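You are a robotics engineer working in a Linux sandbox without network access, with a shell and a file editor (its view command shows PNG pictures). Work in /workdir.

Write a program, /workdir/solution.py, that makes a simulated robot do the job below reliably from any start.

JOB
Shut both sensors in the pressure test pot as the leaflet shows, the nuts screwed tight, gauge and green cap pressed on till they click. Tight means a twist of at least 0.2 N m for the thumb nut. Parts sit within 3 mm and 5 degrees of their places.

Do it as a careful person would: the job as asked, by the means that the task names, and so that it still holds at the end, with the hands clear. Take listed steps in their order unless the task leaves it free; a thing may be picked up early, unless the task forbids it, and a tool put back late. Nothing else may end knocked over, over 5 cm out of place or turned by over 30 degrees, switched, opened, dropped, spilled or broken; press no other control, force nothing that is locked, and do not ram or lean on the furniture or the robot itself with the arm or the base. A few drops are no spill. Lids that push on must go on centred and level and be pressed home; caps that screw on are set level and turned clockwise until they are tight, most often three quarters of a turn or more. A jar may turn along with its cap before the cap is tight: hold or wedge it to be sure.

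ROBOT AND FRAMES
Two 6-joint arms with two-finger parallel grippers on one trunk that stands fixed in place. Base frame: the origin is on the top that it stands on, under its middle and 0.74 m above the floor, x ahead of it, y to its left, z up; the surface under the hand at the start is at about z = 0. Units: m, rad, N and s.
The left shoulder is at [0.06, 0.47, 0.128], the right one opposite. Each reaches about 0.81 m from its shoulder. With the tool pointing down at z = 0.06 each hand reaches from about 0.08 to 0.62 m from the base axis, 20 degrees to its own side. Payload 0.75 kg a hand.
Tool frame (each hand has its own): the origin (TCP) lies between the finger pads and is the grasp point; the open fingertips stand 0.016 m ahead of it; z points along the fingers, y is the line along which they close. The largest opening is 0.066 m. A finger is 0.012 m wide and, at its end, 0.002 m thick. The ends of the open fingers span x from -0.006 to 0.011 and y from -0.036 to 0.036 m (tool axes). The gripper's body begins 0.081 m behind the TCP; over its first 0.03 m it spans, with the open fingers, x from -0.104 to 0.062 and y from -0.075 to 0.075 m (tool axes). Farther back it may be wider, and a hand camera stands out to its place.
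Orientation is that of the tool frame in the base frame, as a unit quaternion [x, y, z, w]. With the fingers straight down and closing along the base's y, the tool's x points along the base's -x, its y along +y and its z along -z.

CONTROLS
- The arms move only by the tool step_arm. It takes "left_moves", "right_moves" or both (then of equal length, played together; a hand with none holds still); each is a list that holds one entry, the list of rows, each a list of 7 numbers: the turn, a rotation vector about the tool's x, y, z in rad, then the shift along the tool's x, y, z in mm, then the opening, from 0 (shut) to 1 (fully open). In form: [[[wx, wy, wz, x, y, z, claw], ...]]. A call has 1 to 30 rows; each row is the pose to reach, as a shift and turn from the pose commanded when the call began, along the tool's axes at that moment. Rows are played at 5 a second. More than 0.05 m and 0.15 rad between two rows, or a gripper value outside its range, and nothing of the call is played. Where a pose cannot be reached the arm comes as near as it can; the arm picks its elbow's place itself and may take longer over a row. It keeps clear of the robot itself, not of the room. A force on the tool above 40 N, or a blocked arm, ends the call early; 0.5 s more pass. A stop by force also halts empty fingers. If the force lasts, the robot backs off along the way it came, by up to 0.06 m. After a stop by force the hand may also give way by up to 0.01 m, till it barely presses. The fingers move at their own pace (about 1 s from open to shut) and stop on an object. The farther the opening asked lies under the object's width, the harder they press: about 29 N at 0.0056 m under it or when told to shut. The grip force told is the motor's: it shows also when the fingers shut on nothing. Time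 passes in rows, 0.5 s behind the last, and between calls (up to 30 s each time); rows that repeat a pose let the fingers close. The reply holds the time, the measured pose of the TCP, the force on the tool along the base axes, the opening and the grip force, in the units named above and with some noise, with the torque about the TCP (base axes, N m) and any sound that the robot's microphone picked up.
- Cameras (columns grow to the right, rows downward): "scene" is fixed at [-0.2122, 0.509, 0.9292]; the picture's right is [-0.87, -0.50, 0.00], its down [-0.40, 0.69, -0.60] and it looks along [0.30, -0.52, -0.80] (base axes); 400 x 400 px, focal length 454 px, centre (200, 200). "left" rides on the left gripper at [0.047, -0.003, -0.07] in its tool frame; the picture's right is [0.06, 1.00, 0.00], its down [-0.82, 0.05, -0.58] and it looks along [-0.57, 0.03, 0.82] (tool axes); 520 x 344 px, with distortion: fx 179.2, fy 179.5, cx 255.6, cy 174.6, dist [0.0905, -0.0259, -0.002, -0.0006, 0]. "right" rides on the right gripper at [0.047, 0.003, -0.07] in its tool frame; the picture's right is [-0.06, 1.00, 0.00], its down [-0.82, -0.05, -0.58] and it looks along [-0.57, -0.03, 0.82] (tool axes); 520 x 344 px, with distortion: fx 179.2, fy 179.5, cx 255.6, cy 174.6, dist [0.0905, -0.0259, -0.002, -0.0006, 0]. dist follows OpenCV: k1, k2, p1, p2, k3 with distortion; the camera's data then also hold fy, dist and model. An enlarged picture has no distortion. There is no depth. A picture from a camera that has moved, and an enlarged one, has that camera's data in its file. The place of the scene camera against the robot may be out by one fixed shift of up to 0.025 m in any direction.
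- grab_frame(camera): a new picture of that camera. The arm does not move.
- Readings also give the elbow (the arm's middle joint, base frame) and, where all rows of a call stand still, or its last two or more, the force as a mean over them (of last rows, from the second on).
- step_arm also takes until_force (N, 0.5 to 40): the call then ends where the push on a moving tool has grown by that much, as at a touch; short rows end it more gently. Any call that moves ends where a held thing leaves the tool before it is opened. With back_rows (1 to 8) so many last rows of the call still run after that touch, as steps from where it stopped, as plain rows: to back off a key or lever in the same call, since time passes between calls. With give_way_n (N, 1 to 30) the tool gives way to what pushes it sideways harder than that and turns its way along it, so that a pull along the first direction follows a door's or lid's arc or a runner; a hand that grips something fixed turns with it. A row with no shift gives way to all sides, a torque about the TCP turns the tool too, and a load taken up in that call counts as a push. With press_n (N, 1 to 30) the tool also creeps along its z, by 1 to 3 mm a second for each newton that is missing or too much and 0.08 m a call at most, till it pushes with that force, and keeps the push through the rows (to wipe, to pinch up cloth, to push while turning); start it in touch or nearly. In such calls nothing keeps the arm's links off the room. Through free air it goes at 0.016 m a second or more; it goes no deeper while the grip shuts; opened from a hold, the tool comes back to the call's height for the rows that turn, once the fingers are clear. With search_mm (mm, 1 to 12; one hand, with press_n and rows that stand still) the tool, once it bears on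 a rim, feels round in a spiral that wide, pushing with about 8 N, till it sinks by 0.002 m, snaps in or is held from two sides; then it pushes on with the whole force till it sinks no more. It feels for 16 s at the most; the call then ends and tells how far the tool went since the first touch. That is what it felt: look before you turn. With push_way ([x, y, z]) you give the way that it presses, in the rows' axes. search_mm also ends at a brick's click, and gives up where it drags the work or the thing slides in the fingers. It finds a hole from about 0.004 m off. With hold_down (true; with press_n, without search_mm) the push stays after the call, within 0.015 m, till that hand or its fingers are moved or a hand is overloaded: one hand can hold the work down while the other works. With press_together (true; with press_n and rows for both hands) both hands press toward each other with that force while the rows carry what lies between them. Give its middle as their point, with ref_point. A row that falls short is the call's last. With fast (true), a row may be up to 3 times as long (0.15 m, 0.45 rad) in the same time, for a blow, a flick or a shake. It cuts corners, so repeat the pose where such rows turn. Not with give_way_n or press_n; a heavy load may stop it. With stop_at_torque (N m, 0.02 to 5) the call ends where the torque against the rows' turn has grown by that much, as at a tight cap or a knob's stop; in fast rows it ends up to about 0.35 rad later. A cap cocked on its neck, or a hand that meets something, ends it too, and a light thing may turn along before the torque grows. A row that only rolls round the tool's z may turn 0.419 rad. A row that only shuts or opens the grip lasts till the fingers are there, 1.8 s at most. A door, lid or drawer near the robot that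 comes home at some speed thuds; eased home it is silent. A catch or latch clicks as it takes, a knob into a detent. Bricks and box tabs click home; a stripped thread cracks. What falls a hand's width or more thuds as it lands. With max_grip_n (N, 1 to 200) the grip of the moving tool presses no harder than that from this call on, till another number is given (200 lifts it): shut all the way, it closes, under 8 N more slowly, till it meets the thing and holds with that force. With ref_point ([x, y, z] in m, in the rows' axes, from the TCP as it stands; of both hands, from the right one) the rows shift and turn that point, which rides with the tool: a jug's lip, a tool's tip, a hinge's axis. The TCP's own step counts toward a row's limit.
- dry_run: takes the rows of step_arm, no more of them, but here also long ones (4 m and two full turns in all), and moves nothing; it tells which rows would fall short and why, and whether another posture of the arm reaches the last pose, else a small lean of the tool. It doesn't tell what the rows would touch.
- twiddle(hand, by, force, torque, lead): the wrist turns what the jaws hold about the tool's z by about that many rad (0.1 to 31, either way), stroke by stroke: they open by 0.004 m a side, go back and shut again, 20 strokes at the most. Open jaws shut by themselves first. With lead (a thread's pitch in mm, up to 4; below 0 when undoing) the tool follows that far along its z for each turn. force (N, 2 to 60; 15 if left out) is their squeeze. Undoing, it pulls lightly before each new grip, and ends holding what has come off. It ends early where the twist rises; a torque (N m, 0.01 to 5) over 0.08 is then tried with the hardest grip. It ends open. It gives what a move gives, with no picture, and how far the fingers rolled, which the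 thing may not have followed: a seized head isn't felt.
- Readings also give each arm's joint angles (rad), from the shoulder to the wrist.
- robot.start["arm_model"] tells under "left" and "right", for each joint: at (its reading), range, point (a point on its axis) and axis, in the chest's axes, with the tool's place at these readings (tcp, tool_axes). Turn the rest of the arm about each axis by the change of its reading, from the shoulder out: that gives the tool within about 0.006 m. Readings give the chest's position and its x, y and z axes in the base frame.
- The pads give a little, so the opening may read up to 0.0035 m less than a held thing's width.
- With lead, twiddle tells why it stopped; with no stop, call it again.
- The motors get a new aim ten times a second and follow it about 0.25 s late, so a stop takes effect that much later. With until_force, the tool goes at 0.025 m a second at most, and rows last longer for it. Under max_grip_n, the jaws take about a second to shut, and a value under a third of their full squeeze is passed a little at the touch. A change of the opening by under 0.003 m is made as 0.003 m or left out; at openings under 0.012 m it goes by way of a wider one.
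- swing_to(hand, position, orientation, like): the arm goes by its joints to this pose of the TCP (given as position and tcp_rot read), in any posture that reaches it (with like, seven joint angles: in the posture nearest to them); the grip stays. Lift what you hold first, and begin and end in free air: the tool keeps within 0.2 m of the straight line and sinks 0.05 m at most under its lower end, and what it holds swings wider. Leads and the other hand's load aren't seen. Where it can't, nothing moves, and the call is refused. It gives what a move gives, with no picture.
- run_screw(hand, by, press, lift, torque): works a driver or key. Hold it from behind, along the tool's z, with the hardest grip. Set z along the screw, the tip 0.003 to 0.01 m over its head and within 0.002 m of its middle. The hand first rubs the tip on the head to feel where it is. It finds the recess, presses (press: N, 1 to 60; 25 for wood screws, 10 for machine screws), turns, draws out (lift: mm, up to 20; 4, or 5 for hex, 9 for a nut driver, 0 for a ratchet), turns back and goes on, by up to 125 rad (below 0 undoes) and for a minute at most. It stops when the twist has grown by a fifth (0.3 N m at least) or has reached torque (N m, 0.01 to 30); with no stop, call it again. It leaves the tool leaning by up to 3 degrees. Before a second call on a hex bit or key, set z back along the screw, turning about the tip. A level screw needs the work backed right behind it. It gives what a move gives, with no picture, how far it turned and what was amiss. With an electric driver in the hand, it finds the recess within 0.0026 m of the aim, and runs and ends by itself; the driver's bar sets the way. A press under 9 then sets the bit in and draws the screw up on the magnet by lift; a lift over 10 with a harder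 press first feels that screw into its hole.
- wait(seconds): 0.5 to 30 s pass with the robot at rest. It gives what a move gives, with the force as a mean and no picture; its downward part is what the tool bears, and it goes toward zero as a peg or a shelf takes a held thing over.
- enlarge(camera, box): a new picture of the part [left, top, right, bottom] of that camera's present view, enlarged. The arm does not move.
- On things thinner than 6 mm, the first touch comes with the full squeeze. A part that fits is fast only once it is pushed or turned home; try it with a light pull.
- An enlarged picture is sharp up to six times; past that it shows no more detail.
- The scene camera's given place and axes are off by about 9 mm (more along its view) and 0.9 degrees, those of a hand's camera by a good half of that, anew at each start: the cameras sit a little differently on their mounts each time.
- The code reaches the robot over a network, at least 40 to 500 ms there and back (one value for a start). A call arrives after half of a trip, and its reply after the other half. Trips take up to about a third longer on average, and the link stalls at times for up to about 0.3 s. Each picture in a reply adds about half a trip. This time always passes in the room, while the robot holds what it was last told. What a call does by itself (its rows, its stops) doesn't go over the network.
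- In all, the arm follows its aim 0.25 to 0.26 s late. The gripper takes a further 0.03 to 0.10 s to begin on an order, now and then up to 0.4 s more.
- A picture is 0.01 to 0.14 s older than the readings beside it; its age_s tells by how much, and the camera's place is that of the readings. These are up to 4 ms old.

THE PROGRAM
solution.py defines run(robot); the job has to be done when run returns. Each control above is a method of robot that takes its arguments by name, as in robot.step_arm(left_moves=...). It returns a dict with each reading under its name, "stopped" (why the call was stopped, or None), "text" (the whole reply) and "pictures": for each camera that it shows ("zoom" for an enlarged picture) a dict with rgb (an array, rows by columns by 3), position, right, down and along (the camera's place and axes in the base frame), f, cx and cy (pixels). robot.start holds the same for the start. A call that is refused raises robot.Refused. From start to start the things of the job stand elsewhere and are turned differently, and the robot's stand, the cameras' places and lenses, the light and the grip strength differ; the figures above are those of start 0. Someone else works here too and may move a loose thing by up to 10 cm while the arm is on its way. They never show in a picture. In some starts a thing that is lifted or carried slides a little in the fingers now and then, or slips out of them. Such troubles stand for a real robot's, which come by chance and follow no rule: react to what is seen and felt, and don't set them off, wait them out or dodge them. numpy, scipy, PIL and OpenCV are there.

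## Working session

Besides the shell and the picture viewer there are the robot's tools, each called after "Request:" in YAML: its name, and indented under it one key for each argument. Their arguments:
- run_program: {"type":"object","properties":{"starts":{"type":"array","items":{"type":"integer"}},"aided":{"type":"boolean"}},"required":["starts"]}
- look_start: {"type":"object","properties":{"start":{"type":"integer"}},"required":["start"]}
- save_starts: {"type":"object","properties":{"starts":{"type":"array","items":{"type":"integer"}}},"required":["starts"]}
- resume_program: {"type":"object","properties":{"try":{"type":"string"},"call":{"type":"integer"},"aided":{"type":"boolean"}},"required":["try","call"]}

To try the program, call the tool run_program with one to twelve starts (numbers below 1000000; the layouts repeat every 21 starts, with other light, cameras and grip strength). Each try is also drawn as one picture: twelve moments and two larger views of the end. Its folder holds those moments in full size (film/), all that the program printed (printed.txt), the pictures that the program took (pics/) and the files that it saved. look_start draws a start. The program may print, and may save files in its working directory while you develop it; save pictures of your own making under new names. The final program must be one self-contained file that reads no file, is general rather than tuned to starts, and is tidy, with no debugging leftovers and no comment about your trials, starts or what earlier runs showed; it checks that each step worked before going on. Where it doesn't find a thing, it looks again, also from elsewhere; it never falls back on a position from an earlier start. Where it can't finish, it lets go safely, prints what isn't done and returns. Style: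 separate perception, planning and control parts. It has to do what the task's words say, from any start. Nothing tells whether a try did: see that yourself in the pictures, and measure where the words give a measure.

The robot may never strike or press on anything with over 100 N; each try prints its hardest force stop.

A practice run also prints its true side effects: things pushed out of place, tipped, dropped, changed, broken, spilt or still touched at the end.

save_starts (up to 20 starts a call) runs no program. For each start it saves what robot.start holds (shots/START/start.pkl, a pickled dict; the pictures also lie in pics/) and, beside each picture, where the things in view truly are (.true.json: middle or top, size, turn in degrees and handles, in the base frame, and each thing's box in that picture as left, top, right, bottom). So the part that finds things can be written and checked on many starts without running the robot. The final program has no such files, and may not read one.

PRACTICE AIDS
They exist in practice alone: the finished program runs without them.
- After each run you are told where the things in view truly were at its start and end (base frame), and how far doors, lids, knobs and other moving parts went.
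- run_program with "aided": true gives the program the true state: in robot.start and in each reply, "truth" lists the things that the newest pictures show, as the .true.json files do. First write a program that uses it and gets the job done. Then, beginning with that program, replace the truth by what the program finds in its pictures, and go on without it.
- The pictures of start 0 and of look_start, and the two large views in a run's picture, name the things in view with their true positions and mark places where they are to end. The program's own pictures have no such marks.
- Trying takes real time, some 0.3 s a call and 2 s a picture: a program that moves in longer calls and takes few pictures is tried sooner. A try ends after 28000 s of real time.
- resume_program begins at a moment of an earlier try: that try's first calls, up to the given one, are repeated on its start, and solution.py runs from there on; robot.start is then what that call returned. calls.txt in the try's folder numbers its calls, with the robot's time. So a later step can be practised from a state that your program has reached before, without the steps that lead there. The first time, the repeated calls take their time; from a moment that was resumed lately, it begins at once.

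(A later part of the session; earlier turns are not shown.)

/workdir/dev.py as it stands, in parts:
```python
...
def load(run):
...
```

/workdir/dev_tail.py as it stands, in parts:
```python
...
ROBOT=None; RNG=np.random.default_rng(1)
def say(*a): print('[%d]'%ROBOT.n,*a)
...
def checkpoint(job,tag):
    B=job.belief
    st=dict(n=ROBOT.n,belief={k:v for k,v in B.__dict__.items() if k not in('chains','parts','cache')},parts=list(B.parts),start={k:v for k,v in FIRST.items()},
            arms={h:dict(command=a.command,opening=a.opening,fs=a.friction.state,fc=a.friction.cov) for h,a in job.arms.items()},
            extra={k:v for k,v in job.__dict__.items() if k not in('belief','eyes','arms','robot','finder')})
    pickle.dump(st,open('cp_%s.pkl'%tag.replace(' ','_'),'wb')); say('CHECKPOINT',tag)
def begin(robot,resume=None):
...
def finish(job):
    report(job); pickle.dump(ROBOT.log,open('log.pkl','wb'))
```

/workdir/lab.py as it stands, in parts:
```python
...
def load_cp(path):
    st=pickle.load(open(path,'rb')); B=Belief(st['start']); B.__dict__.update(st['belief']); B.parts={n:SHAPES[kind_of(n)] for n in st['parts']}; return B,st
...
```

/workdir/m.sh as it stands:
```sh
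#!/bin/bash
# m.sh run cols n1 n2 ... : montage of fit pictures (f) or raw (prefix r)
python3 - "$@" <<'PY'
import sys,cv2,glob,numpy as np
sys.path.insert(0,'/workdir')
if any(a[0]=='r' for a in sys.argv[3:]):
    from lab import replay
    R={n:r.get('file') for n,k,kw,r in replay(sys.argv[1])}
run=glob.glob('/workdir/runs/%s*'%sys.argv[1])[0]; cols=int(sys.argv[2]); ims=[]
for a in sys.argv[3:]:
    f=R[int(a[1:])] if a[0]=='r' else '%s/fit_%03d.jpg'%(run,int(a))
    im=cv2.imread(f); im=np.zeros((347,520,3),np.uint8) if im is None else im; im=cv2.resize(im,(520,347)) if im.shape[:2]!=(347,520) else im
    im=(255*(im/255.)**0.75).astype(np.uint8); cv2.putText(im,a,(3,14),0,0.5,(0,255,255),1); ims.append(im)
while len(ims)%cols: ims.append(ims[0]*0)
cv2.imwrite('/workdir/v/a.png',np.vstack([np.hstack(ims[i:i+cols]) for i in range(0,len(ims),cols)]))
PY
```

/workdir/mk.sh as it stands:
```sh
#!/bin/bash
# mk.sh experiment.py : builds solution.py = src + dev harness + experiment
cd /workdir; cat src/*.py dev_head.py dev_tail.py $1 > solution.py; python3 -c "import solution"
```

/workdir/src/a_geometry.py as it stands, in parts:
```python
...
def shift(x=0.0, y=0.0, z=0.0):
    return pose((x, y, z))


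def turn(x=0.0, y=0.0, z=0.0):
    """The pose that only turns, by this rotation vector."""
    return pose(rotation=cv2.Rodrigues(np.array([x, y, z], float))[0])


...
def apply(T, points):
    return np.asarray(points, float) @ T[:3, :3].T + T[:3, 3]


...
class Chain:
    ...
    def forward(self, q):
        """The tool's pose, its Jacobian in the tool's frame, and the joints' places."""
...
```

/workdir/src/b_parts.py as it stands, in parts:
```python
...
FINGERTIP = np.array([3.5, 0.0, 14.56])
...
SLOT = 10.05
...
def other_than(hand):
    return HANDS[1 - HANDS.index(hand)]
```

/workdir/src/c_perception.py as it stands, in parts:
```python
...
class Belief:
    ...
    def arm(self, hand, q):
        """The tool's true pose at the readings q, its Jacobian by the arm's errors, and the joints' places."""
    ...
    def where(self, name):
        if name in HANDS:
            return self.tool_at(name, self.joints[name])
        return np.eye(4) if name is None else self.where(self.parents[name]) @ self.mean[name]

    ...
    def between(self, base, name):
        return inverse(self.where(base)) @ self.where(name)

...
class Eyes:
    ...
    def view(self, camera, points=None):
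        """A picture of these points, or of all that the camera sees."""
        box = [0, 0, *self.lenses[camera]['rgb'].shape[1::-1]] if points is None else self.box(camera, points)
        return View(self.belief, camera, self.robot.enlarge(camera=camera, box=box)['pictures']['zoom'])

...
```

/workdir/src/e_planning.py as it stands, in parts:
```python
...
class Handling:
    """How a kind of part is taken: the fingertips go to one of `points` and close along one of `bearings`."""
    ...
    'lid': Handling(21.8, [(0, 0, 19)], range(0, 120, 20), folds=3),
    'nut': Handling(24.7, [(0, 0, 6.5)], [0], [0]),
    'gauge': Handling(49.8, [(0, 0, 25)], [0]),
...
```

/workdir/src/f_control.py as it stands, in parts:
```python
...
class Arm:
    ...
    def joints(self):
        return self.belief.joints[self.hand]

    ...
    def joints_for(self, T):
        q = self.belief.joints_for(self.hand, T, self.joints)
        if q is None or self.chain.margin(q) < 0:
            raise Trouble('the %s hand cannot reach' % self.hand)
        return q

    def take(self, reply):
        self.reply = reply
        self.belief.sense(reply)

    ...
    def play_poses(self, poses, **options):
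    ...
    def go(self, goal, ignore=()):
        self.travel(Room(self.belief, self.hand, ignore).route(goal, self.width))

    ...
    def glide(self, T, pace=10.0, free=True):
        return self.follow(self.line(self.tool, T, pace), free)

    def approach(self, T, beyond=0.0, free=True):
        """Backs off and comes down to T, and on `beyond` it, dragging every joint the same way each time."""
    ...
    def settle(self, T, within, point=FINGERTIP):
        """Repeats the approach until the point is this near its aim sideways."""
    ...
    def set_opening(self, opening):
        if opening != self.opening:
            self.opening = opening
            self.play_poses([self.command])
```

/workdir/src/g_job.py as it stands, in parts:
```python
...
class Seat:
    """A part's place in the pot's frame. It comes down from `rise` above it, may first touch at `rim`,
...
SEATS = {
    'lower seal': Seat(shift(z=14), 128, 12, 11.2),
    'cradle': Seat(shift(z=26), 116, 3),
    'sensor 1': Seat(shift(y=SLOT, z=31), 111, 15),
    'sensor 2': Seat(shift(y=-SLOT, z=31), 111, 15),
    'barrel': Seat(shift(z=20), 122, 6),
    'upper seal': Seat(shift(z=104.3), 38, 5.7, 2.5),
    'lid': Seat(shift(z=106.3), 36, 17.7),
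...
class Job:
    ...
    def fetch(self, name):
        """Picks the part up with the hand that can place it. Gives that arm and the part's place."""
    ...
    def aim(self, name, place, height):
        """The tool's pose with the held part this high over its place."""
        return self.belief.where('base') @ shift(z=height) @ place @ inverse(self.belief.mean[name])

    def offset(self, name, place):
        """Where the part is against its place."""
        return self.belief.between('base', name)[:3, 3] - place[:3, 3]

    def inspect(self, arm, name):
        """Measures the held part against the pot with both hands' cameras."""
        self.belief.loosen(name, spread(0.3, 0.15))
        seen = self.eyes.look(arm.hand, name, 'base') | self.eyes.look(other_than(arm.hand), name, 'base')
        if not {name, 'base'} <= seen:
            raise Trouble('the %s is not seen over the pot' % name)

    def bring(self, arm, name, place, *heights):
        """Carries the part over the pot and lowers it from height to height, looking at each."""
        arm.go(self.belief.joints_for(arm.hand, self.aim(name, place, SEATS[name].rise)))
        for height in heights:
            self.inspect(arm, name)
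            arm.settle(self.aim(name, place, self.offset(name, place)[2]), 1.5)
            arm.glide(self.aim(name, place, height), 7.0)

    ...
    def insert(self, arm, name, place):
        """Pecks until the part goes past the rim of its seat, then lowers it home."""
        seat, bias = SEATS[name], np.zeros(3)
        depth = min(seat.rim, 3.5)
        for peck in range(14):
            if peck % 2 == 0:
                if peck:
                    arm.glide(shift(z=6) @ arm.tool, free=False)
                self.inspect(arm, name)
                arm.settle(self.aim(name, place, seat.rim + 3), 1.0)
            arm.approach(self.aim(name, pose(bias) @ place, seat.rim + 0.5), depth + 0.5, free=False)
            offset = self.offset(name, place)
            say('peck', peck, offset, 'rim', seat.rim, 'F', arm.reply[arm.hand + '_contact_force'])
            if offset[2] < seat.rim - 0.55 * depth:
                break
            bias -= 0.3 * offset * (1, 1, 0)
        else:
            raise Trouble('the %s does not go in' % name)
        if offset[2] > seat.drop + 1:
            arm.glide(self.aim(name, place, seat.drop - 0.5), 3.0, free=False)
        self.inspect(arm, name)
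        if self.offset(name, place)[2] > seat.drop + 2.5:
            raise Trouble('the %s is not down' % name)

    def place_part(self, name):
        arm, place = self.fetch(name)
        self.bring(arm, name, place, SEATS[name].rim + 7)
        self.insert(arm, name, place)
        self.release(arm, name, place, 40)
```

View /workdir/runs/029_start0/film.png

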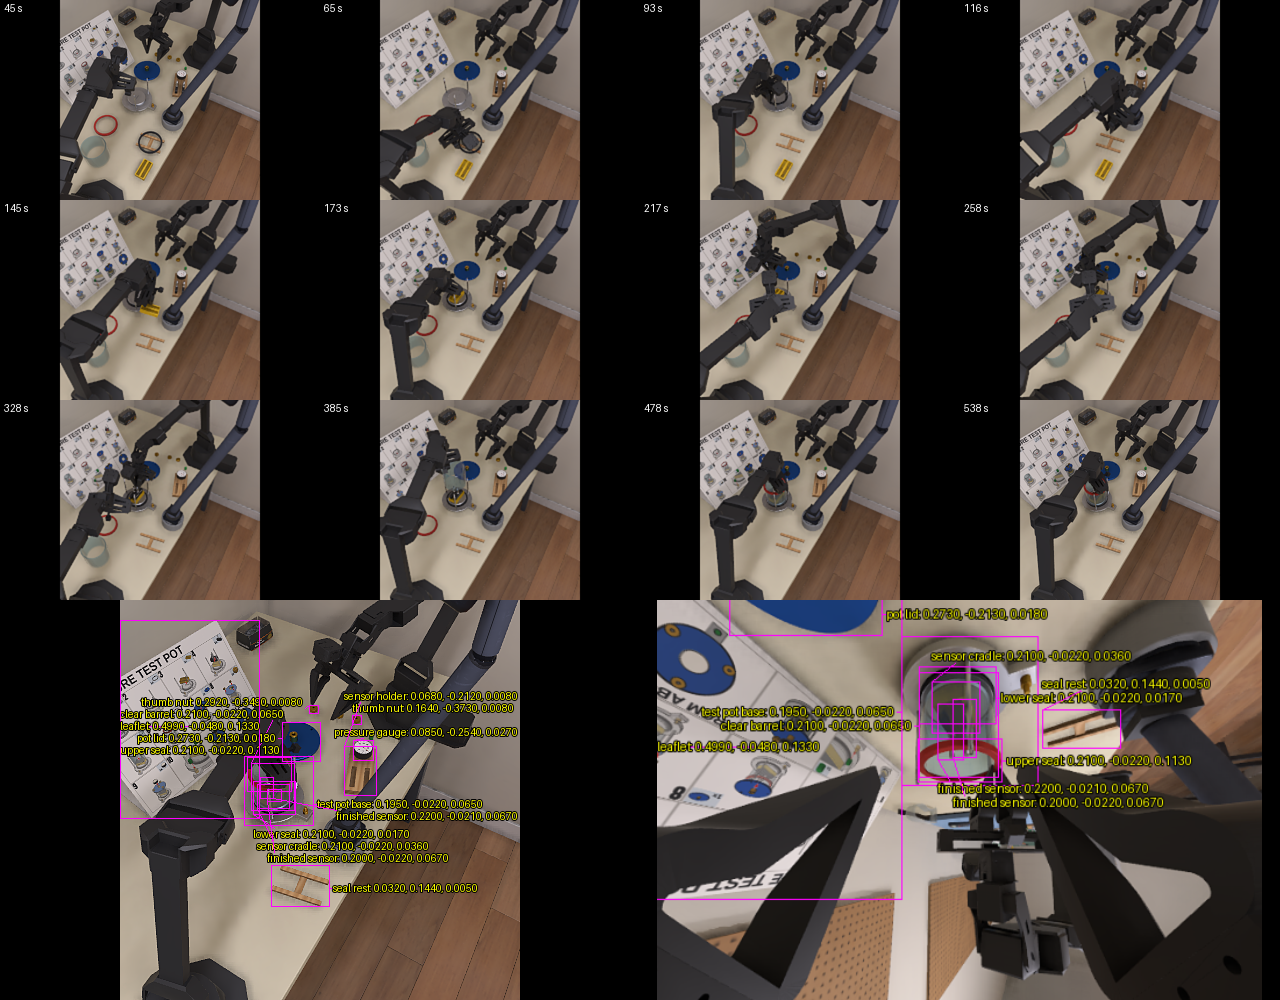

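```bash
cd /workdir && python3 - <<'E'
p='src/g_job.py'; s=open(p).read()
s=s.replace("Seat(shift(y=SLOT, z=31), 111, 15)","Seat(shift(y=SLOT, z=33), 109, 13)").replace("Seat(shift(y=-SLOT, z=31), 111, 15)","Seat(shift(y=-SLOT, z=33), 109, 13)")
s=s.replace("Seat(shift(z=104.3), 38, 5.7, 2.5)","Seat(shift(z=104.3), 38, 5.9, 3.8)")
s=s.replace("depth = min(seat.rim, 3.5)","depth = min(seat.rim - seat.drop, 3.5)").replace("seat.rim + 0.5), depth + 0.5, free=False)","seat.rim + 0.5), 4.0, free=False)")
open(p,'w').write(s)
E
cat > x.py <<'E'
def run(robot):
    job=begin(robot,'/workdir/runs/029_start0/cp_barrel.pkl'); B=job.belief
    try:
        for name in ('upper seal','lid'):
            job.place_part(name); checkpoint(job,name)
        name='nut 1'; arm,place=job.fetch(name)
        job.bring(arm,name,place,SEATS[name].rim+7); checkpoint(job,'nut over')
        seat=SEATS[name]
        for peck in range(6):
            job.inspect(arm,name); arm.settle(job.aim(name,place,seat.rim+3),1.0)
            arm.approach(job.aim(name,place,seat.rim+0.5),5,free=False)
            say('peck',peck,job.offset(name,place),arm.reply[arm.hand+'_contact_force'],arm.reply['text'][-200:])
            job.inspect(arm,name); checkpoint(job,'peck%d'%peck)
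            arm.glide(shift(z=8)@arm.tool,free=False)
    except Exception: traceback.print_exc(file=__import__('sys').stdout)
    finish(job)
E
./mk.sh x.py
```

```text
(no output)
```

Request:
resume_program:
  try: "029_start0"
  call: 206
  aided: true

```text
start 0: the program ran to its end; ended at 425 s after 5 calls; force stops 0; side effects: none; picture: runs/030_start0/film.png
truly, at the start (base frame, m): test pot base middle [0.195, -0.022, 0.065], turned -90.0 degrees; lower seal middle [0.031, 0.144, 0.012], turned -80.0 degrees; sensor cradle middle [-0.01, 0.258, 0.01], turned -88.0 degrees; finished sensor middle [0.041, -0.19, 0.038], turned -68.0 degrees; finished sensor middle [0.072, -0.177, 0.038], turned -68.0 degrees; clear barrel middle [0.189, 0.306, 0.045], turned -89.0 degrees; upper seal middle [0.254, 0.171, 0.004], turned -85.0 degrees; pot lid middle [0.273, -0.213, 0.018], turned -80.0 degrees; thumb nut middle [0.216, -0.366, 0.008], turned -96.0 degrees; thumb nut middle [0.164, -0.373, 0.008], turned -81.0 degrees; thumb nut middle [0.292, -0.349, 0.008], turned -85.0 degrees; pressure gauge middle [0.085, -0.254, 0.027], turned -68.0 degrees; safety goggles middle [0.6, 0.54, 0.037], turned -76.0 degrees; sensor holder middle [0.068, -0.212, 0.008], turned -68.0 degrees; leaflet middle [0.499, -0.048, 0.133], turned -98.0 degrees
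truly, at the end (base frame, m): test pot base middle [0.195, -0.022, 0.065], turned -90.0 degrees; lower seal middle [0.21, -0.022, 0.017], turned -72.0 degrees; sensor cradle middle [0.21, -0.021, 0.036], turned 91.0 degrees; finished sensor middle [0.22, -0.021, 0.067], turned -89.0 degrees; finished sensor middle [0.2, -0.021, 0.067], turned -89.0 degrees; clear barrel middle [0.303, 0.36, 0.045], turned -78.0 degrees; upper seal middle [0.254, 0.171, 0.004], turned -85.0 degrees; pot lid middle [0.273, -0.213, 0.018], turned -80.0 degrees; thumb nut middle [0.164, -0.373, 0.008], turned -81.0 degrees; thumb nut middle [0.292, -0.349, 0.008], turned -85.0 degrees; pressure gauge middle [0.085, -0.254, 0.027], turned -68.0 degrees; sensor holder middle [0.068, -0.211, 0.008], turned -68.0 degrees; seal rest middle [0.032, 0.144, 0.005], turned -79.0 degrees; safety goggles middle [0.6, 0.54, 0.037], turned -76.0 degrees; leaflet middle [0.499, -0.048, 0.133], turned -98.0 degrees
[207] pick upper seal left at [205.08 183.79  16.92] lean 0 q [1.08 0.11 2.18 0.05 0.84 2.46]
[211] look left !upper seal:0/0.00/0
Traceback (most recent call last):
  File "solution.py", line 1514, in run
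    job.place_part(name); checkpoint(job,name)
    ~~~~~~~~~~~~~~^^^^^^
  File "solution.py", line 1387, in place_part
    arm, place = self.fetch(name)
                 ~~~~~~~~~~^^^^^^
  File "solution.py", line 1292, in fetch
    self.pick(self.arms[hand], name, grasp)
    ~~~~~~~~~^^^^^^^^^^^^^^^^^^^^^^^^^^^^^^
  File "solution.py", line 1420, in <lambda>
    setattr(cls,name,lambda self,*a,**k: fn(orig,self,*a,**k))
                                         ~~^^^^^^^^^^^^^^^^^^
  File "solution.py", line 1473, in _
    orig(self,arm,name,grasp)
    ~~~~^^^^^^^^^^^^^^^^^^^^^
  File "solution.py", line 1301, in pick
    raise Trouble('the %s is not where it was' % name)
<run_path>.Trouble: the upper seal is not where it was
  base [-0.5  0.1 -0.1]  lower seal [-0.9 -0.  -1.5]  cradle [-0.3 -0.5 -0.4]  sensor 1 [-0.4 -0.2 -0.5]  sensor 2 [-1.  -0.8 -0.5]  barrel [ -93.4 -381.3   19.4]  upper seal [-0.7  0.7 -0.9]  lid [-0.7 -0.5 -0.7]  nut 1 [51.4  5.7  0.1]  nut 2 [-0.5 -1.3  0.2]  nut 3 [-0.2 -1.4 -0.4]  gauge [-0.7 -1.   0.4]  holder [-1.3 -1.5  0.4]  leaflet [-2.5  0.1  0. ]
   left [ 0.75  1.06 -0.35 -2.3  -0.1   1.43 -0.   -0.18  0.08 -0.19 -0.59  0.  ] cam [ 0.21 -0.01  0.19 -6.03 -1.59  1.65] fr [ 637.25  303.52 -354.86    9.4    58.9   670.77] [2.5  1.43 2.5  0.89 1.73 0.91]
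   right [ 0.96  1.24 -0.61 -2.55 -0.27  0.   -0.   -0.35  0.25 -0.09 -0.47 -0.  ] cam [ 0.16  0.03 -0.47  3.65  1.17 -5.11] fr [-2.3   4.09 -3.58  5.86 -1.47 -7.36] [1.04 1.02 1.25 0.72 1.1  0.81]
```

View /workdir/runs/030_start0/film.png

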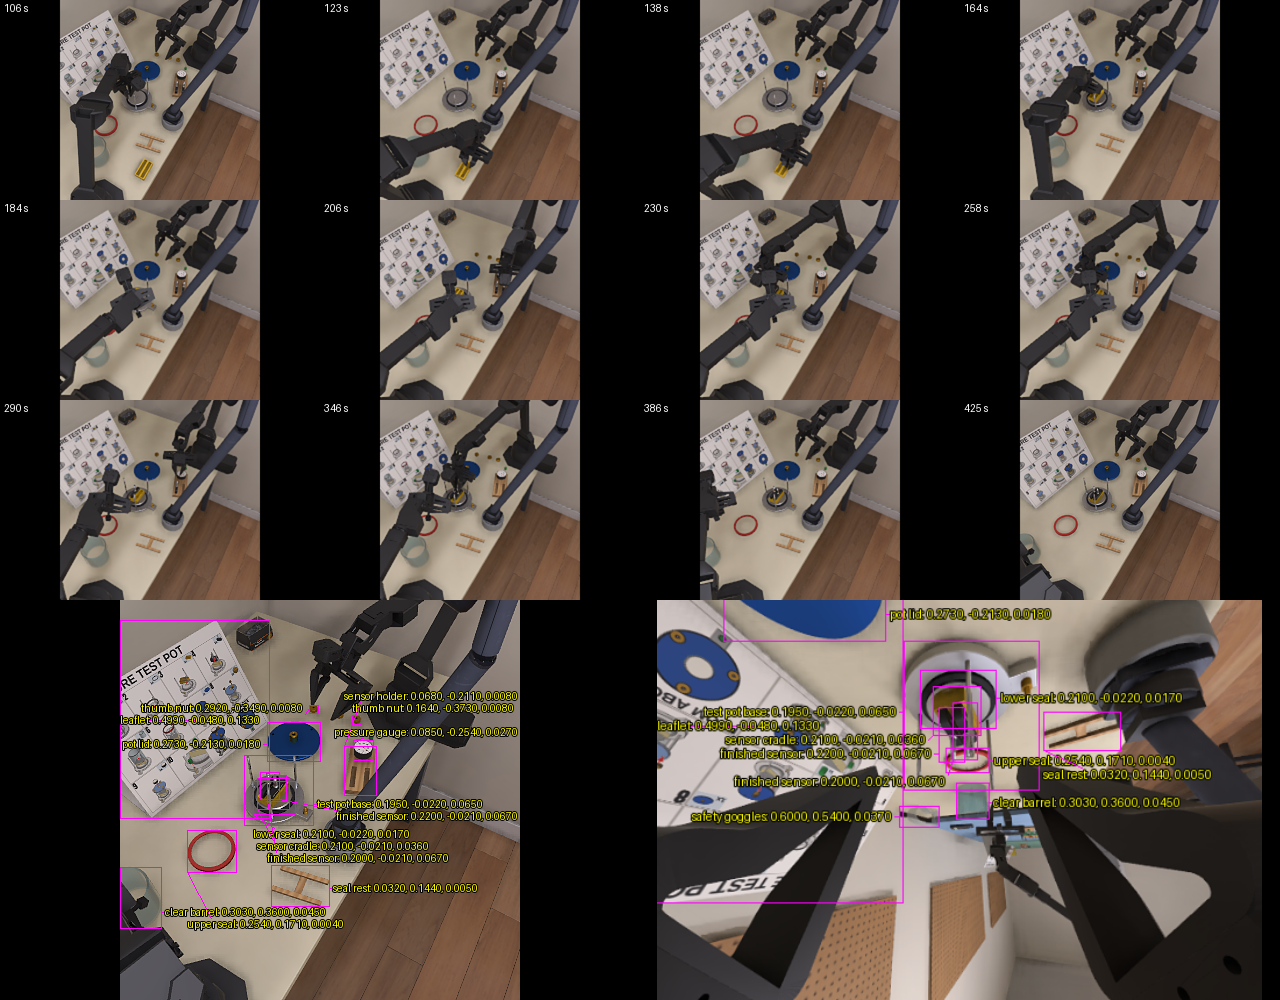

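```bash
cd /workdir; diff <(head -211 runs/029_start0/calls.txt) runs/030_start0/calls.txt | head -20; sed -n 172,190p runs/029_start0/calls.txt | tr '\n' ';'; echo;  sed -n 172,190p runs/030_start0/calls.txt | tr '\n' ';'
```

```text
72,73c72,73
< 72 161.4 s step_arm
< 73 163.7 s step_arm
---
> 72 161.6 s step_arm
> 73 163.8 s step_arm
107,211c107,211
< 107 229.8 s step_arm
< 108 232.5 s step_arm
< 109 234.1 s step_arm
< 110 234.4 s enlarge
< 111 235.1 s enlarge
< 112 237.6 s step_arm
< 113 240.3 s step_arm
< 114 242.9 s step_arm
< 115 244.6 s step_arm
< 116 244.9 s enlarge
< 117 245.4 s enlarge
< 118 248.0 s step_arm
< 119 250.3 s step_arm
172 348.3 s enlarge;173 348.9 s enlarge;174 355.5 s step_arm;175 357.1 s step_arm;176 360.6 s step_arm;177 362.3 s step_arm;178 362.6 s enlarge;179 364.9 s step_arm;180 367.1 s step_arm;181 367.5 s enlarge;182 369.5 s step_arm;183 371.9 s step_arm;184 373.3 s step_arm;185 375.6 s step_arm;186 376.0 s enlarge;187 381.4 s step_arm;188 381.8 s enlarge;189 382.3 s enlarge;190 384.9 s step_arm;
172 348.6 s enlarge;173 349.2 s enlarge;174 355.8 s step_arm;175 357.4 s step_arm;176 360.9 s step_arm;177 362.6 s step_arm;178 362.9 s enlarge;179 365.2 s step_arm;180 367.4 s step_arm;181 367.8 s enlarge;182 369.8 s step_arm;183 372.1 s step_arm;184 373.5 s step_arm;185 375.9 s step_arm;186 376.2 s enlarge;187 379.9 s step_arm;188 380.3 s enlarge;189 380.8 s enlarge;190 383.4 s step_arm;
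```

```bash
cd /workdir && cat > x.py <<'E'
def run(robot):
    job=begin(robot,'/workdir/runs/026_start0/cp_lower_seal.pkl'); B=job.belief
    try:
        for name in ('barrel','upper seal','lid'):
            job.place_part(name); checkpoint(job,name)
        name='nut 1'; arm,place=job.fetch(name)
        job.bring(arm,name,place,SEATS[name].rim+7); checkpoint(job,'nut over')
        seat=SEATS[name]
        for peck in range(6):
            job.inspect(arm,name); arm.settle(job.aim(name,place,seat.rim+3),1.0)
            arm.approach(job.aim(name,place,seat.rim+0.5),5,free=False)
            say('peck',peck,job.offset(name,place),arm.reply[arm.hand+'_contact_force'])
            job.inspect(arm,name); checkpoint(job,'peck%d'%peck)
            if peck>=3 and job.offset(name,place)[2]<seat.rim-1.5: break
            arm.glide(shift(z=8)@arm.tool,free=False)
        for k in range(3):
            r=ROBOT.twiddle(hand=arm.hand,by=31,force=15,torque=0.3,lead=1.0); arm.take(r); say(r['text'])
            say('tool',job.offset(name,place),[ (t['centre'],t['yaw'],t['tilt']) for t in ROBOT.last if t['name']=='thumb nut'])
            v=job.eyes.view(other_than(arm.hand),apply(B.where(name),B.parts[name].points))
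            say('truth',[ (t['centre'],t['yaw'],t['tilt']) for t in ROBOT.last if t['name']=='thumb nut'])
    except Exception: traceback.print_exc(file=__import__('sys').stdout)
    finish(job)
E
./mk.sh x.py
```

```text
(no output)
```

Request:
resume_program:
  try: "026_start0"
  call: 49
  aided: true

```text
start 0: the program ran to its end; ended at 583 s after 143 calls; force stops 0; side effects: none; picture: runs/031_start0/film.png
truly, at the start (base frame, m): test pot base middle [0.195, -0.022, 0.065], turned -90.0 degrees; lower seal middle [0.031, 0.144, 0.012], turned -80.0 degrees; sensor cradle middle [-0.01, 0.258, 0.01], turned -88.0 degrees; finished sensor middle [0.041, -0.19, 0.038], turned -68.0 degrees; finished sensor middle [0.072, -0.177, 0.038], turned -68.0 degrees; clear barrel middle [0.189, 0.306, 0.045], turned -89.0 degrees; upper seal middle [0.254, 0.171, 0.004], turned -85.0 degrees; pot lid middle [0.273, -0.213, 0.018], turned -80.0 degrees; thumb nut middle [0.216, -0.366, 0.008], turned -96.0 degrees; thumb nut middle [0.164, -0.373, 0.008], turned -81.0 degrees; thumb nut middle [0.292, -0.349, 0.008], turned -85.0 degrees; pressure gauge middle [0.085, -0.254, 0.027], turned -68.0 degrees; safety goggles middle [0.6, 0.54, 0.037], turned -76.0 degrees; sensor holder middle [0.068, -0.212, 0.008], turned -68.0 degrees; leaflet middle [0.499, -0.048, 0.133], turned -98.0 degrees
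truly, at the end (base frame, m): test pot base middle [0.197, -0.023, 0.065], turned -90.0 degrees; lower seal middle [0.212, -0.024, 0.017], turned -72.0 degrees; sensor cradle middle [-0.01, 0.258, 0.01], turned -88.0 degrees; finished sensor middle [0.041, -0.19, 0.038], turned -68.0 degrees; finished sensor middle [0.072, -0.177, 0.038], turned -68.0 degrees; clear barrel middle [0.212, -0.024, 0.065], turned -93.0 degrees; upper seal middle [0.212, -0.023, 0.109], turned -125.0 degrees; pot lid middle [0.212, -0.023, 0.126], turned -90.0 degrees; thumb nut middle [0.274, -0.024, 0.132], turned 179.0 degrees; thumb nut middle [0.164, -0.373, 0.008], turned -81.0 degrees; thumb nut middle [0.292, -0.349, 0.008], turned -85.0 degrees; pressure gauge middle [0.085, -0.254, 0.027], turned -68.0 degrees; leaflet middle [0.499, -0.048, 0.133], turned -98.0 degrees; seal rest middle [0.032, 0.144, 0.005], turned -79.0 degrees; sensor holder middle [0.068, -0.212, 0.008], turned -68.0 degrees
mean force: [-1.97, -3.88, -0.04]
right_ft_torque: [0.09, -0.12, -0.03]
right_gripper_width: 0.066
right_grasp_force: 0.1
right_joint angles: [1.11, 0.44, 0.0, 1.225, 0.049, 1.408, 2.557]
right_elbow: [0.1409, -0.307, 0.374]
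chest position: [0.0, 0.0, 0.128]
chest axes: [[1.0, 0.0, 0.0], [0.0, 1.0, 0.0], [0.0, 0.0, 1.0]]
fingers rolled: 5.428
strokes: 6
[189] tool [-3.78 -0.41  1.36] [([0.273, -0.022, 0.133], -11.0, 0), ([0.164, -0.373, 0.008], -81.0, 0), ([0.292, -0.349, 0.008], -85.0, 0)]
[190] truth [([0.273, -0.022, 0.133], -11.0, 0), ([0.164, -0.373, 0.008], -81.0, 0), ([0.292, -0.349, 0.008], -85.0, 0)]
[191] t: 582.2
left_position: [0.1674, 0.1482, 0.2165]
left_tcp_rot: [0.557, 0.758, -0.212, 0.265]
left_contact_force: [-0.3, 0.3, -0.6]
left_mean force: [-0.01, 0.08, -0.22]
left_ft_torque: [0.01, 0.05, -0.04]
left_gripper_width: 0.066
left_grasp_force: 0.0
left_joint angles: [1.213, -0.471, 0.0, 2.215, 0.094, 0.71, -0.106]
left_elbow: [0.031, 0.548, 0.422]
right_position: [0.2712, -0.0249, 0.1422]
right_tcp_rot: [0.665, 0.746, 0.021, -0.035]
right_contact_force: [-1.0, -2.9, 0.0]
right_mean force: [-0.94, -2.16, 0.2]
right_ft_torque: [0.18, -0.02, 0.04]
right_gripper_width: 0.066
right_grasp_force: 0.0
right_joint angles: [1.105, 0.443, 0.0, 1.234, 0.058, 1.405, 2.552]
right_elbow: [0.1418, -0.3068, 0.3731]
chest position: [0.0, 0.0, 0.128]
chest axes: [[1.0, 0.0, 0.0], [0.0, 1.0, 0.0], [0.0, 0.0, 1.0]]
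fingers rolled: 3.211
strokes: 5
[191] tool [-2.09 -0.55 -3.03] [([0.274, -0.024, 0.132], 179.0, 0), ([0.164, -0.373, 0.008], -81.0, 0), ([0.292, -0.349, 0.008], -85.0, 0)]
[192] truth [([0.274, -0.024, 0.132], 179.0, 0), ([0.164, -0.373, 0.008], -81.0, 0), ([0.292, -0.349, 0.008], -85.0, 0)]
  base [ 0.4  0.3 -0.4]  lower seal [ 0.1 -0.2 -1.1]  cradle [-0.7  0.9  0.6]  sensor 1 [-0.5 -1.1  0.2]  sensor 2 [-0.2 -1.7 -0.2]  barrel [-0.5 -0.1 -0.8]  upper seal [ 0.3 -0.7  1.3]  lid [-0.1 -0.4 -0.8]  nut 1 [-0.8  2.5 -9.2]  nut 2 [ 0.7 -1.2  0.1]  nut 3 [ 0.4 -1.3 -0.4]  gauge [ 0.1 -1.2  0.1]  holder [-0.4 -0.4  0.2]  leaflet [-2.5  0.1  0. ]  cap [-0.2 -0.8  0.3]
   left [ 0.68  0.87 -0.48 -2.34 -0.24  1.4  -0.   -0.04  0.41 -0.01 -0.66 -0.  ] cam [ 0.2  -0.05  0.19 -5.98 -1.5   1.56] fr [ 0.21  3.39  0.17 -4.7  -4.    4.48] [1.   1.   1.12 0.75 1.13 0.44]
   right [ 0.98  1.08 -0.36 -2.66 -0.4  -0.02 -0.   -0.27  0.17 -0.15 -0.45  0.  ] cam [ 0.05  0.01 -0.48  3.69  1.07 -5.22] fr [ 0.92 -1.34 -2.67  0.22  1.36  2.22] [1.02 1.18 1.14 0.93 0.91 1.07]
```

```bash
cd /workdir; cut -c1-900 runs/031_start0/printed.txt | grep -v " look " | head -80
```

```text
[50] pick barrel left at [231.03 330.81  87.09] lean 15 q [ 0.57 -0.52  2.56  0.19  0.86 -0.56]
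[62] held: width 3.4 vs plan [ 0.85  0.47 -1.39 -3.06  0.2  -0.46] sd [0.11 0.11 3.37 0.18 0.14 0.19]
[65] inspect barrel [ -0.43   0.36 138.52] tilt 0.67 change [ 0.42  0.13  0.58  0.54 -0.81  0.13] sd [0.11 0.11 3.33 0.24 0.17 0.15]
[70] inspect barrel [ 0.89  0.09 34.1 ] tilt 0.15 change [ 0.17 -0.06 -0.1   0.57 -0.38 -0.24] sd [0.1  0.1  3.32 0.12 0.1  0.11]
[72] peck 0 [0.25 0.11 2.61] rim 6 F [-1.9, 5.5, -4.3]
[75] inspect barrel [ 1.12 -0.1  20.73] tilt 0.32 change [-0.26  0.4  -1.88  0.09 -0.43  0.91] sd [0.11 0.11 2.83 0.13 0.12 0.11]
[75] release barrel [ 1.12 -0.1   0.73] F [-0.1, 2.7, -1.9]
[79] released barrel True [-0.05  0.09 -0.    0.38  0.09 -0.2 ] truth {'centre': [0.21, -0.022, 0.065], 'yaw': -93.0, 'tilt': 0, 'foot_top_z': [0.02, 0.11]}
[79] CHECKPOINT barrel
[80] pick upper seal left at [204.53 176.85  16.99] lean 0 q [ 1.1   0.13  2.15  0.04  0.85 -0.66]
[91] held: width 6.8 vs plan [ 0.81 -0.05  2.05  2.87 -0.75 -0.23] sd [0.12 0.14 3.62 0.12 0.11 0.2 ]
[94] inspect upper seal [ -0.52  -2.12 142.29] tilt 0.23 change [ 0.08  0.28 -0.24  0.78 -0.4   0.46] sd [0.09 0.09 3.62 0.16 0.12 0.12]
[98] inspect upper seal [  1.5    0.21 117.85] tilt 0.36 change [ 0.26 -0.04  0.03  0.9  -0.33 -0.04] sd [0.09 0.09 3.63 0.12 0.1  0.11]
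[103] peck 0 [1.21 0.11 4.54] rim 5.9 F [0.7, -4.2, 4.0]
[105] inspect upper seal [  1.57  -0.72 109.28] tilt 1.29 change [ 1.14  0.29 -0.61  0.73 -0.54  0.44] sd [0.09 0.1  3.52 0.12 0.1  0.11]
[105] release upper seal [ 1.57 -0.72  4.98] F [0.7, -4.2, 4.0]
[109] released upper seal True [ 0.95  2.08 -0.13  1.    0.12  2.19] truth {'centre': [0.21, -0.023, 0.111], 'yaw': -125.0, 'tilt': 3, 'foot_top_z': [0.104, 0.118]}
[109] CHECKPOINT upper seal
[111] pick lid right at [ 274.54 -216.33   32.91] lean 0 q [0.85 0.11 2.11 0.05 0.92 1.91]
[123] held: width 20.3 vs plan [ 0.06 -0.23 -0.09 -0.81 -0.32 -0.05] sd [0.11 0.11 2.   0.11 0.11 0.22]
[126] inspect lid [ -1.15   1.61 137.47] tilt 0.35 change [-0.    0.05 -1.75 -0.33  1.19  0.09] sd [0.1  0.11 0.18 0.33 0.19 0.2 ]
[130] inspect lid [  0.98   0.65 130.99] tilt 0.31 change [ 0.14  0.02  0.03 -0.14  1.26 -0.08] sd [0.09 0.1  0.16 0.28 0.16 0.17]
[132] peck 0 [ 0.18  0.44 14.13] rim 17.7 F [-1.8, -3.9, -5.9]
[135] inspect lid [ -0.86   0.14 108.05] tilt 0.31 change [-0.22  0.21 -0.12 -0.21  0.38 -0.25] sd [0.09 0.1  0.26 0.22 0.13 0.16]
[135] release lid [-0.86  0.14  1.75] F [1.1, 2.6, -0.2]
[139] released lid True [-0.19 -0.11 -0.34 -0.28  0.02  1.48] truth {'centre': [0.21, -0.021, 0.126], 'yaw': -90.0, 'tilt': 0, 'foot_top_z': [0.108, 0.143]}
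[139] CHECKPOINT lid
[140] pick nut 1 right at [ 219.52 -367.47   21.05] lean 0 q [ 0.55 -0.28  2.63  0.05  0.79  0.68]
[153] held: width 23.9 vs plan [-0.27 -4.41 -1.47  0.49  0.91  0.1 ] sd [0.53 0.28 3.27 0.11 0.26 0.47]
[156] inspect nut 1 [  1.19  63.33 147.75] tilt 0.41 change [-0.07  0.01  0.12 -0.77  0.11  0.65] sd [0.55 0.37 3.28 0.15 0.23 0.21]
[158] CHECKPOINT nut over
[160] inspect nut 1 [ -0.03  62.32 136.38] tilt 0.15 change [ 0.02  0.14  0.12 -0.51  0.13  0.17] sd [0.56 0.41 3.29 0.15 0.21 0.18]
[162] peck 0 [-1.84 -0.13 10.69] [3.4, 5.7, 8.3]
[164] inspect nut 1 [ -1.85  62.44 130.25] tilt 0.57 change [ 0.07  0.1   0.07 -0.41  0.39  0.06] sd [0.57 0.44 3.3  0.15 0.2  0.17]
[164] CHECKPOINT peck0
[167] inspect nut 1 [ -2.92  62.67 139.17] tilt 0.74 change [ 0.07  0.04  0.12 -0.49 -0.17 -0.23] sd [0.57 0.45 3.31 0.15 0.2  0.17]
[169] peck 1 [-0.32  0.56  7.53] [-0.8, -2.7, -0.8]
[171] inspect nut 1 [ -0.27  62.32 126.78] tilt 0.09 change [ 0.02 -0.01  0.02  0.2  -0.13 -0.25] sd [0.58 0.5  3.33 0.15 0.2  0.17]
[171] CHECKPOINT peck1
[174] inspect nut 1 [ -0.9   62.63 136.37] tilt 0.13 change [ 0.12 -0.05  0.14 -0.41 -0.06 -0.15] sd [0.58 0.52 3.34 0.15 0.2  0.16]
[176] peck 2 [-0.19 -0.21  7.45] [0.6, 0.1, -0.4]
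[178] inspect nut 1 [ -0.18  62.18 126.75] tilt 0.31 change [ 0.01 -0.05  0.02 -0.26  0.27 -0.19] sd [0.58 0.54 3.35 0.15 0.19 0.16]
[178] CHECKPOINT peck2
[181] inspect nut 1 [ -0.31  62.51 133.89] tilt 0.41 change [ 0.05 -0.15  0.08 -0.74 -0.03 -0.36] sd [0.58 0.54 3.37 0.15 0.19 0.16]
[184] peck 3 [ 0.15 -0.07  7.65] [1.1, 3.8, 2.4]
[186] inspect nut 1 [  0.02  62.26 126.8 ] tilt 0.12 change [-0.07 -0.08  0.08 -0.32  0.13 -0.35] sd [0.58 0.56 3.38 0.15 0.19 0.16]
[186] CHECKPOINT peck3
[187] t: 424.8
left_position: [0.1674, 0.1482, 0.2164]
left_tcp_rot: [0.557, 0.758, -0.212, 0.265]
left_contact_force: [-0.4, -0.5, 0.2]
left_mean force: [-0.15, -0.18, -0.16]
left_ft_torque: [-0.01, 0.0, -0.01]
left_gripper_width: 0.066
left_grasp_force: 0.1
left_joint angles: [1.213, -0.471, 0.0, 2.215, 0.094, 0.71, -0.105]
left_elbow: [0.031, 0.548, 0.422]
right_position: [0.2708, -0.0234, 0.1449]
right_tcp_rot: [0.674, 0.738, 0.03, -0.029]
right_contact_force: [0.4, 1.9, 0.9]
right_mean force: [1.37, 2.89, 2.84]
right_ft_torque: [0.01, 0.09, 0.01]
right_gripper_width: 0.066
right_grasp_force: 0.1
right_joint angles: [1.114, 0.435, 0.0, 1.239, 0.04, 1.391, 2.587]
right_elbow: [0.14, -0.3079, 0.3749]
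chest position: [0.0, 0.0, 0.128]
chest axes: [[1.0, 0.0, 0.0], [0.0, 1.0, 0.0], [0.0, 0.0, 1.0]]
fingers rolled: 5.079
strokes: 5
[187] tool [-3.94 -0.41 -0.14] [([0.273, -0.023, 0.134], -59.0, 0), ([0.164, -0.373, 0.008], -81.0, 0), ([0.292, -0.349, 0.008], -85.0, 0)]
[188] truth [([0.273, -0.023, 0.134], -59.0, 0), ([0.164, -0.373, 0.008], -81.0, 0), ([0.292, -0.349, 0.008], -85.0, 0)]
[189] t: 504.0
left_position: [0.1674, 0.1482, 0.2165]
left_tcp_rot: [0.557, 0.758, -0.212, 0.265]
left_contact_force: [-0.1, -0.2, -0.3]
left_mean force: [0.32, 0.03, 0.12]
left_ft_torque: [0.0, -0.03, 0.01]
left_gripper_width: 0.066
left_grasp_force: 0.0
```

```bash
cd /workdir && python3 - <<'E'
import pickle
L=pickle.load(open('runs/031_start0/log.pkl','rb'))
for n,k,kw,r in L:
    if k=='twiddle':
        print(n,kw,{a:b for a,b in r.items() if a not in('text','truth','pictures') and not a.startswith(('left','chest'))})
E
tail -8 runs/031_start0/calls.txt; grep -n "look" runs/031_start0/printed.txt | tail -32 | cut -c1-150; ./m.sh 031 3 108 109 185 186 r188 r192
```

```text
187 {'hand': 'right', 'by': 31, 'force': 15, 'torque': 0.3, 'lead': 1.0} {'stopped': None, 't': 424.8, 'right_position': [0.2708, -0.0234, 0.1449], 'right_tcp_rot': [0.674, 0.738, 0.03, -0.029], 'right_contact_force': [0.4, 1.9, 0.9], 'right_mean force': [1.37, 2.89, 2.84], 'right_ft_torque': [0.01, 0.09, 0.01], 'right_gripper_width': 0.066, 'right_grasp_force': 0.1, 'right_joint angles': [1.114, 0.435, 0.0, 1.239, 0.04, 1.391, 2.587], 'right_elbow': [0.14, -0.3079, 0.3749], 'fingers rolled': 5.079, 'strokes': 5}
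189 {'hand': 'right', 'by': 31, 'force': 15, 'torque': 0.3, 'lead': 1.0} {'stopped': None, 't': 504.0, 'right_position': [0.2711, -0.0234, 0.1465], 'right_tcp_rot': [0.664, 0.747, 0.026, -0.032], 'right_contact_force': [-2.6, -4.5, -1.7], 'right_mean force': [-1.97, -3.88, -0.04], 'right_ft_torque': [0.09, -0.12, -0.03], 'right_gripper_width': 0.066, 'right_grasp_force': 0.1, 'right_joint angles': [1.11, 0.44, 0.0, 1.225, 0.049, 1.408, 2.557], 'right_elbow': [0.1409, -0.307, 0.374], 'fingers rolled': 5.428, 'strokes': 6}
191 {'hand': 'right', 'by': 31, 'force': 15, 'torque': 0.3, 'lead': 1.0} {'stopped': None, 't': 582.2, 'right_position': [0.2712, -0.0249, 0.1422], 'right_tcp_rot': [0.665, 0.746, 0.021, -0.035], 'right_contact_force': [-1.0, -2.9, 0.0], 'right_mean force': [-0.94, -2.16, 0.2], 'right_ft_torque': [0.18, -0.02, 0.04], 'right_gripper_width': 0.066, 'right_grasp_force': 0.0, 'right_joint angles': [1.105, 0.443, 0.0, 1.234, 0.058, 1.405, 2.552], 'right_elbow': [0.1418, -0.3068, 0.3731], 'fingers rolled': 3.211, 'strokes': 5}
185 346.6 s enlarge
186 347.2 s enlarge
187 424.8 s twiddle
188 425.1 s enlarge
189 504.0 s twiddle
190 504.3 s enlarge
191 582.2 s twiddle
192 582.5 s enlarge
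42:[115] look right lid:163/0.99/9
43:[118] look right lid:184/0.98/3
44:[123] look right lid:172/0.89/1
46:[125] look right !base:0/0.00/0 lid:165/0.88/0
47:[126] look left base:274/0.70/6 lid:152/0.70/4
49:[129] look right !base:0/0.00/0 lid:165/0.89/0
50:[130] look left base:283/0.76/1 lid:150/0.78/3
53:[134] look right !base:0/0.00/0 lid:161/0.89/1
54:[135] look left base:310/0.73/1 lid:168/0.64/1
57:[138] look right base:21/0.76/1 lid:151/0.94/1
58:[139] look left base:316/0.75/2 lid:187/0.69/3
62:[143] look right nut 1:84/0.70/1
63:[146] look right nut 1:112/0.72/1
64:[153] look right nut 1:125/0.77/6
66:[155] look right base:15/0.87/2 nut 1:49/0.76/1
67:[156] look left base:292/0.77/1 nut 1:22/0.64/2
70:[159] look right !base:11/0.82/0 nut 1:49/0.82/0
71:[160] look left base:305/0.75/0 nut 1:22/0.68/1
74:[163] look right base:12/0.50/0 nut 1:49/0.80/1
75:[164] look left base:293/0.75/1 nut 1:22/0.82/1
78:[166] look right !base:11/0.64/0 nut 1:49/0.65/0
79:[167] look left base:302/0.78/1 nut 1:22/0.82/1
82:[170] look right !base:10/0.90/0 nut 1:49/0.65/1
83:[171] look left base:294/0.76/3 nut 1:22/0.68/0
86:[173] look right !base:11/0.82/0 nut 1:49/0.63/0
87:[174] look left base:302/0.76/1 nut 1:22/0.91/1
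90:[177] look right base:13/0.69/1 nut 1:49/0.65/1
91:[178] look left base:295/0.74/0 nut 1:22/0.86/0
94:[180] look right base:12/0.67/1 nut 1:49/0.67/1
95:[181] look left base:305/0.76/2 nut 1:22/0.82/0
98:[185] look right !base:10/0.80/0 nut 1:49/0.59/0
99:[186] look left base:295/0.76/1 nut 1:22/0.86/0
```

View /workdir/v/a.png

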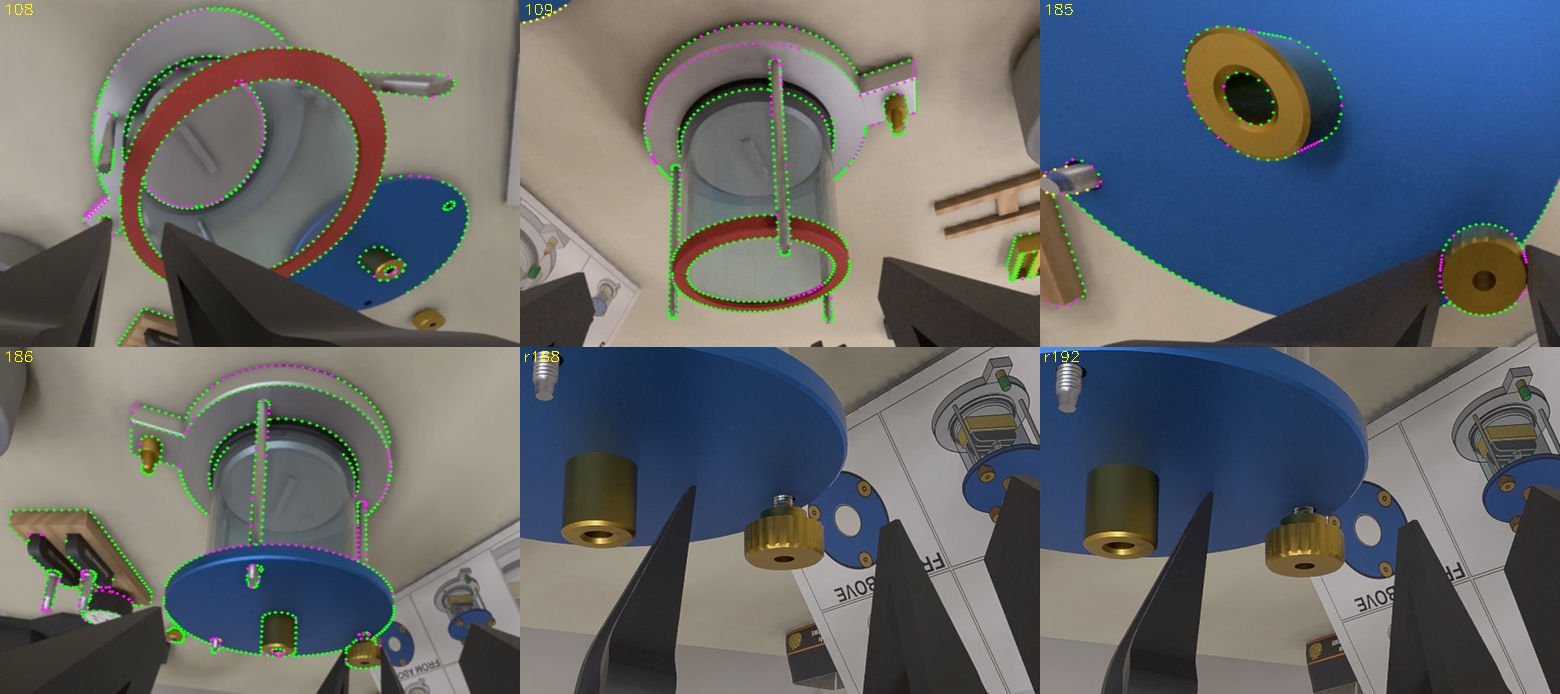

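```bash
cd /workdir && python3 - <<'E'
from lab import *
B,st=load_cp('runs/031_start0/cp_lid.pkl')
print(B.chains['right'].limits, B.chains['right'].axes[-1], B.chains['right'].tool)
p='src/e_planning.py'; s=open(p).read()
s=s.replace("'nut': Handling(24.7, [(0, 0, 6.5)], [0], [0]),","'nut': Handling(24.7, [(-FINGERTIP[0], 0, 3.5)], [0], [0]),")
open(p,'w').write(s)
E
cat > x.py <<'E'
def roll(arm,by,pace=0.41,**o):
    n=int(abs(by)/pace)+1
    return arm.play_poses([arm.command]+[arm.command@turn(z=by*k/n) for k in range(1,n+1)],**o)
def tr(job,arm,name):
    B=job.belief; job.eyes.view(other_than(arm.hand),apply(B.where('base'),[(0,0,130),(80,80,130),(-80,-80,100)]))
    say('   truth',[(t['name'][-4:],t['centre'],t['yaw'],t['tilt']) for t in ROBOT.last if t['name'] in('thumb nut','test pot base','pot lid','upper seal') and t['centre'][2]>.05])
def st(job,arm,tag):
    r=arm.reply; h=arm.hand
    say(tag,'q7 %.3f'%arm.joints[5],'w %.1f'%arm.width,'F',r[h+'_contact_force'],'T',r[h+'_ft_torque'],'g',r[h+'_grasp_force'],'tcp',job.belief.between('base',h)[:3,3],r['stopped'],[k for k in r if 'sound' in k])
def run(robot):
    job=begin(robot,'/workdir/runs/031_start0/cp_lid.pkl'); B=job.belief
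    try:
        name='nut 1'; arm,place=job.fetch(name); seat=SEATS[name]; seat.drop=7.5
        q=B.joints_for(arm.hand,job.aim(name,place,20)); place=place@turn(z=(q[5]+2.5)*np.sign(B.chains[arm.hand].forward(q)[1][2,5]))
        say('q7 at place',B.joints_for(arm.hand,job.aim(name,place,20)),'held',B.mean[name][:3,3])
        job.bring(arm,name,place,seat.rim+7); job.insert(arm,name,place); checkpoint(job,'on tip'); st(job,arm,'on tip'); tr(job,arm,name)
        T0=arm.tool; total=0
        for k in range(12):
            arm.opening=0; q0=arm.joints[5]
            ok=roll(arm,5.0,stop_at_torque=0.12,max_grip_n=12); st(job,arm,'fwd'); total+=abs(arm.joints[5]-q0); tr(job,arm,name)
            if not ok: break
            arm.opening=33; roll(arm,-5.0)
            if k%2: arm.settle(shift(z=-total/2/np.pi)@T0,1.0)
            st(job,arm,'back')
        checkpoint(job,'snug')
        arm.set_opening(33); arm.go(B.joints_for(arm.hand,shift(z=-total/2/np.pi)@T0)); arm.settle(shift(z=-total/2/np.pi)@T0,1.0)
        arm.opening=0; arm.play_poses([arm.command]*3,max_grip_n=200); st(job,arm,'hard')
        for k in range(14):
            roll(arm,0.06); arm.play_poses([arm.command]*3); st(job,arm,'step %d'%k); tr(job,arm,name)
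            if abs(arm.reply[arm.hand+'_ft_torque'][2])>0.6: break
        arm.set_opening(33); st(job,arm,'open'); tr(job,arm,name)
        r=ROBOT.twiddle(hand=arm.hand,by=3,force=15,torque=0.3,lead=1.0); arm.take(r); say({a:b for a,b in r.items() if a not in('text','truth','pictures') and not a.startswith(('left','chest','right'))}); tr(job,arm,name)
    except Exception: traceback.print_exc(file=__import__('sys').stdout)
    finish(job)
E
./mk.sh x.py
```

```text
[[-3.05  3.05]
 [-1.82  1.22]
 [ 0.03  3.11]
 [-3.05  3.05]
 [-1.83  2.2 ]
 [-3.05  3.05]] [-0.01 -0.   -1.  ] [[  -1.     -0.     -0.01  310.73]
 [  -0.      1.     -0.   -351.26]
 [   0.01   -0.     -1.    273.1 ]
 [   0.      0.      0.      1.  ]]
```

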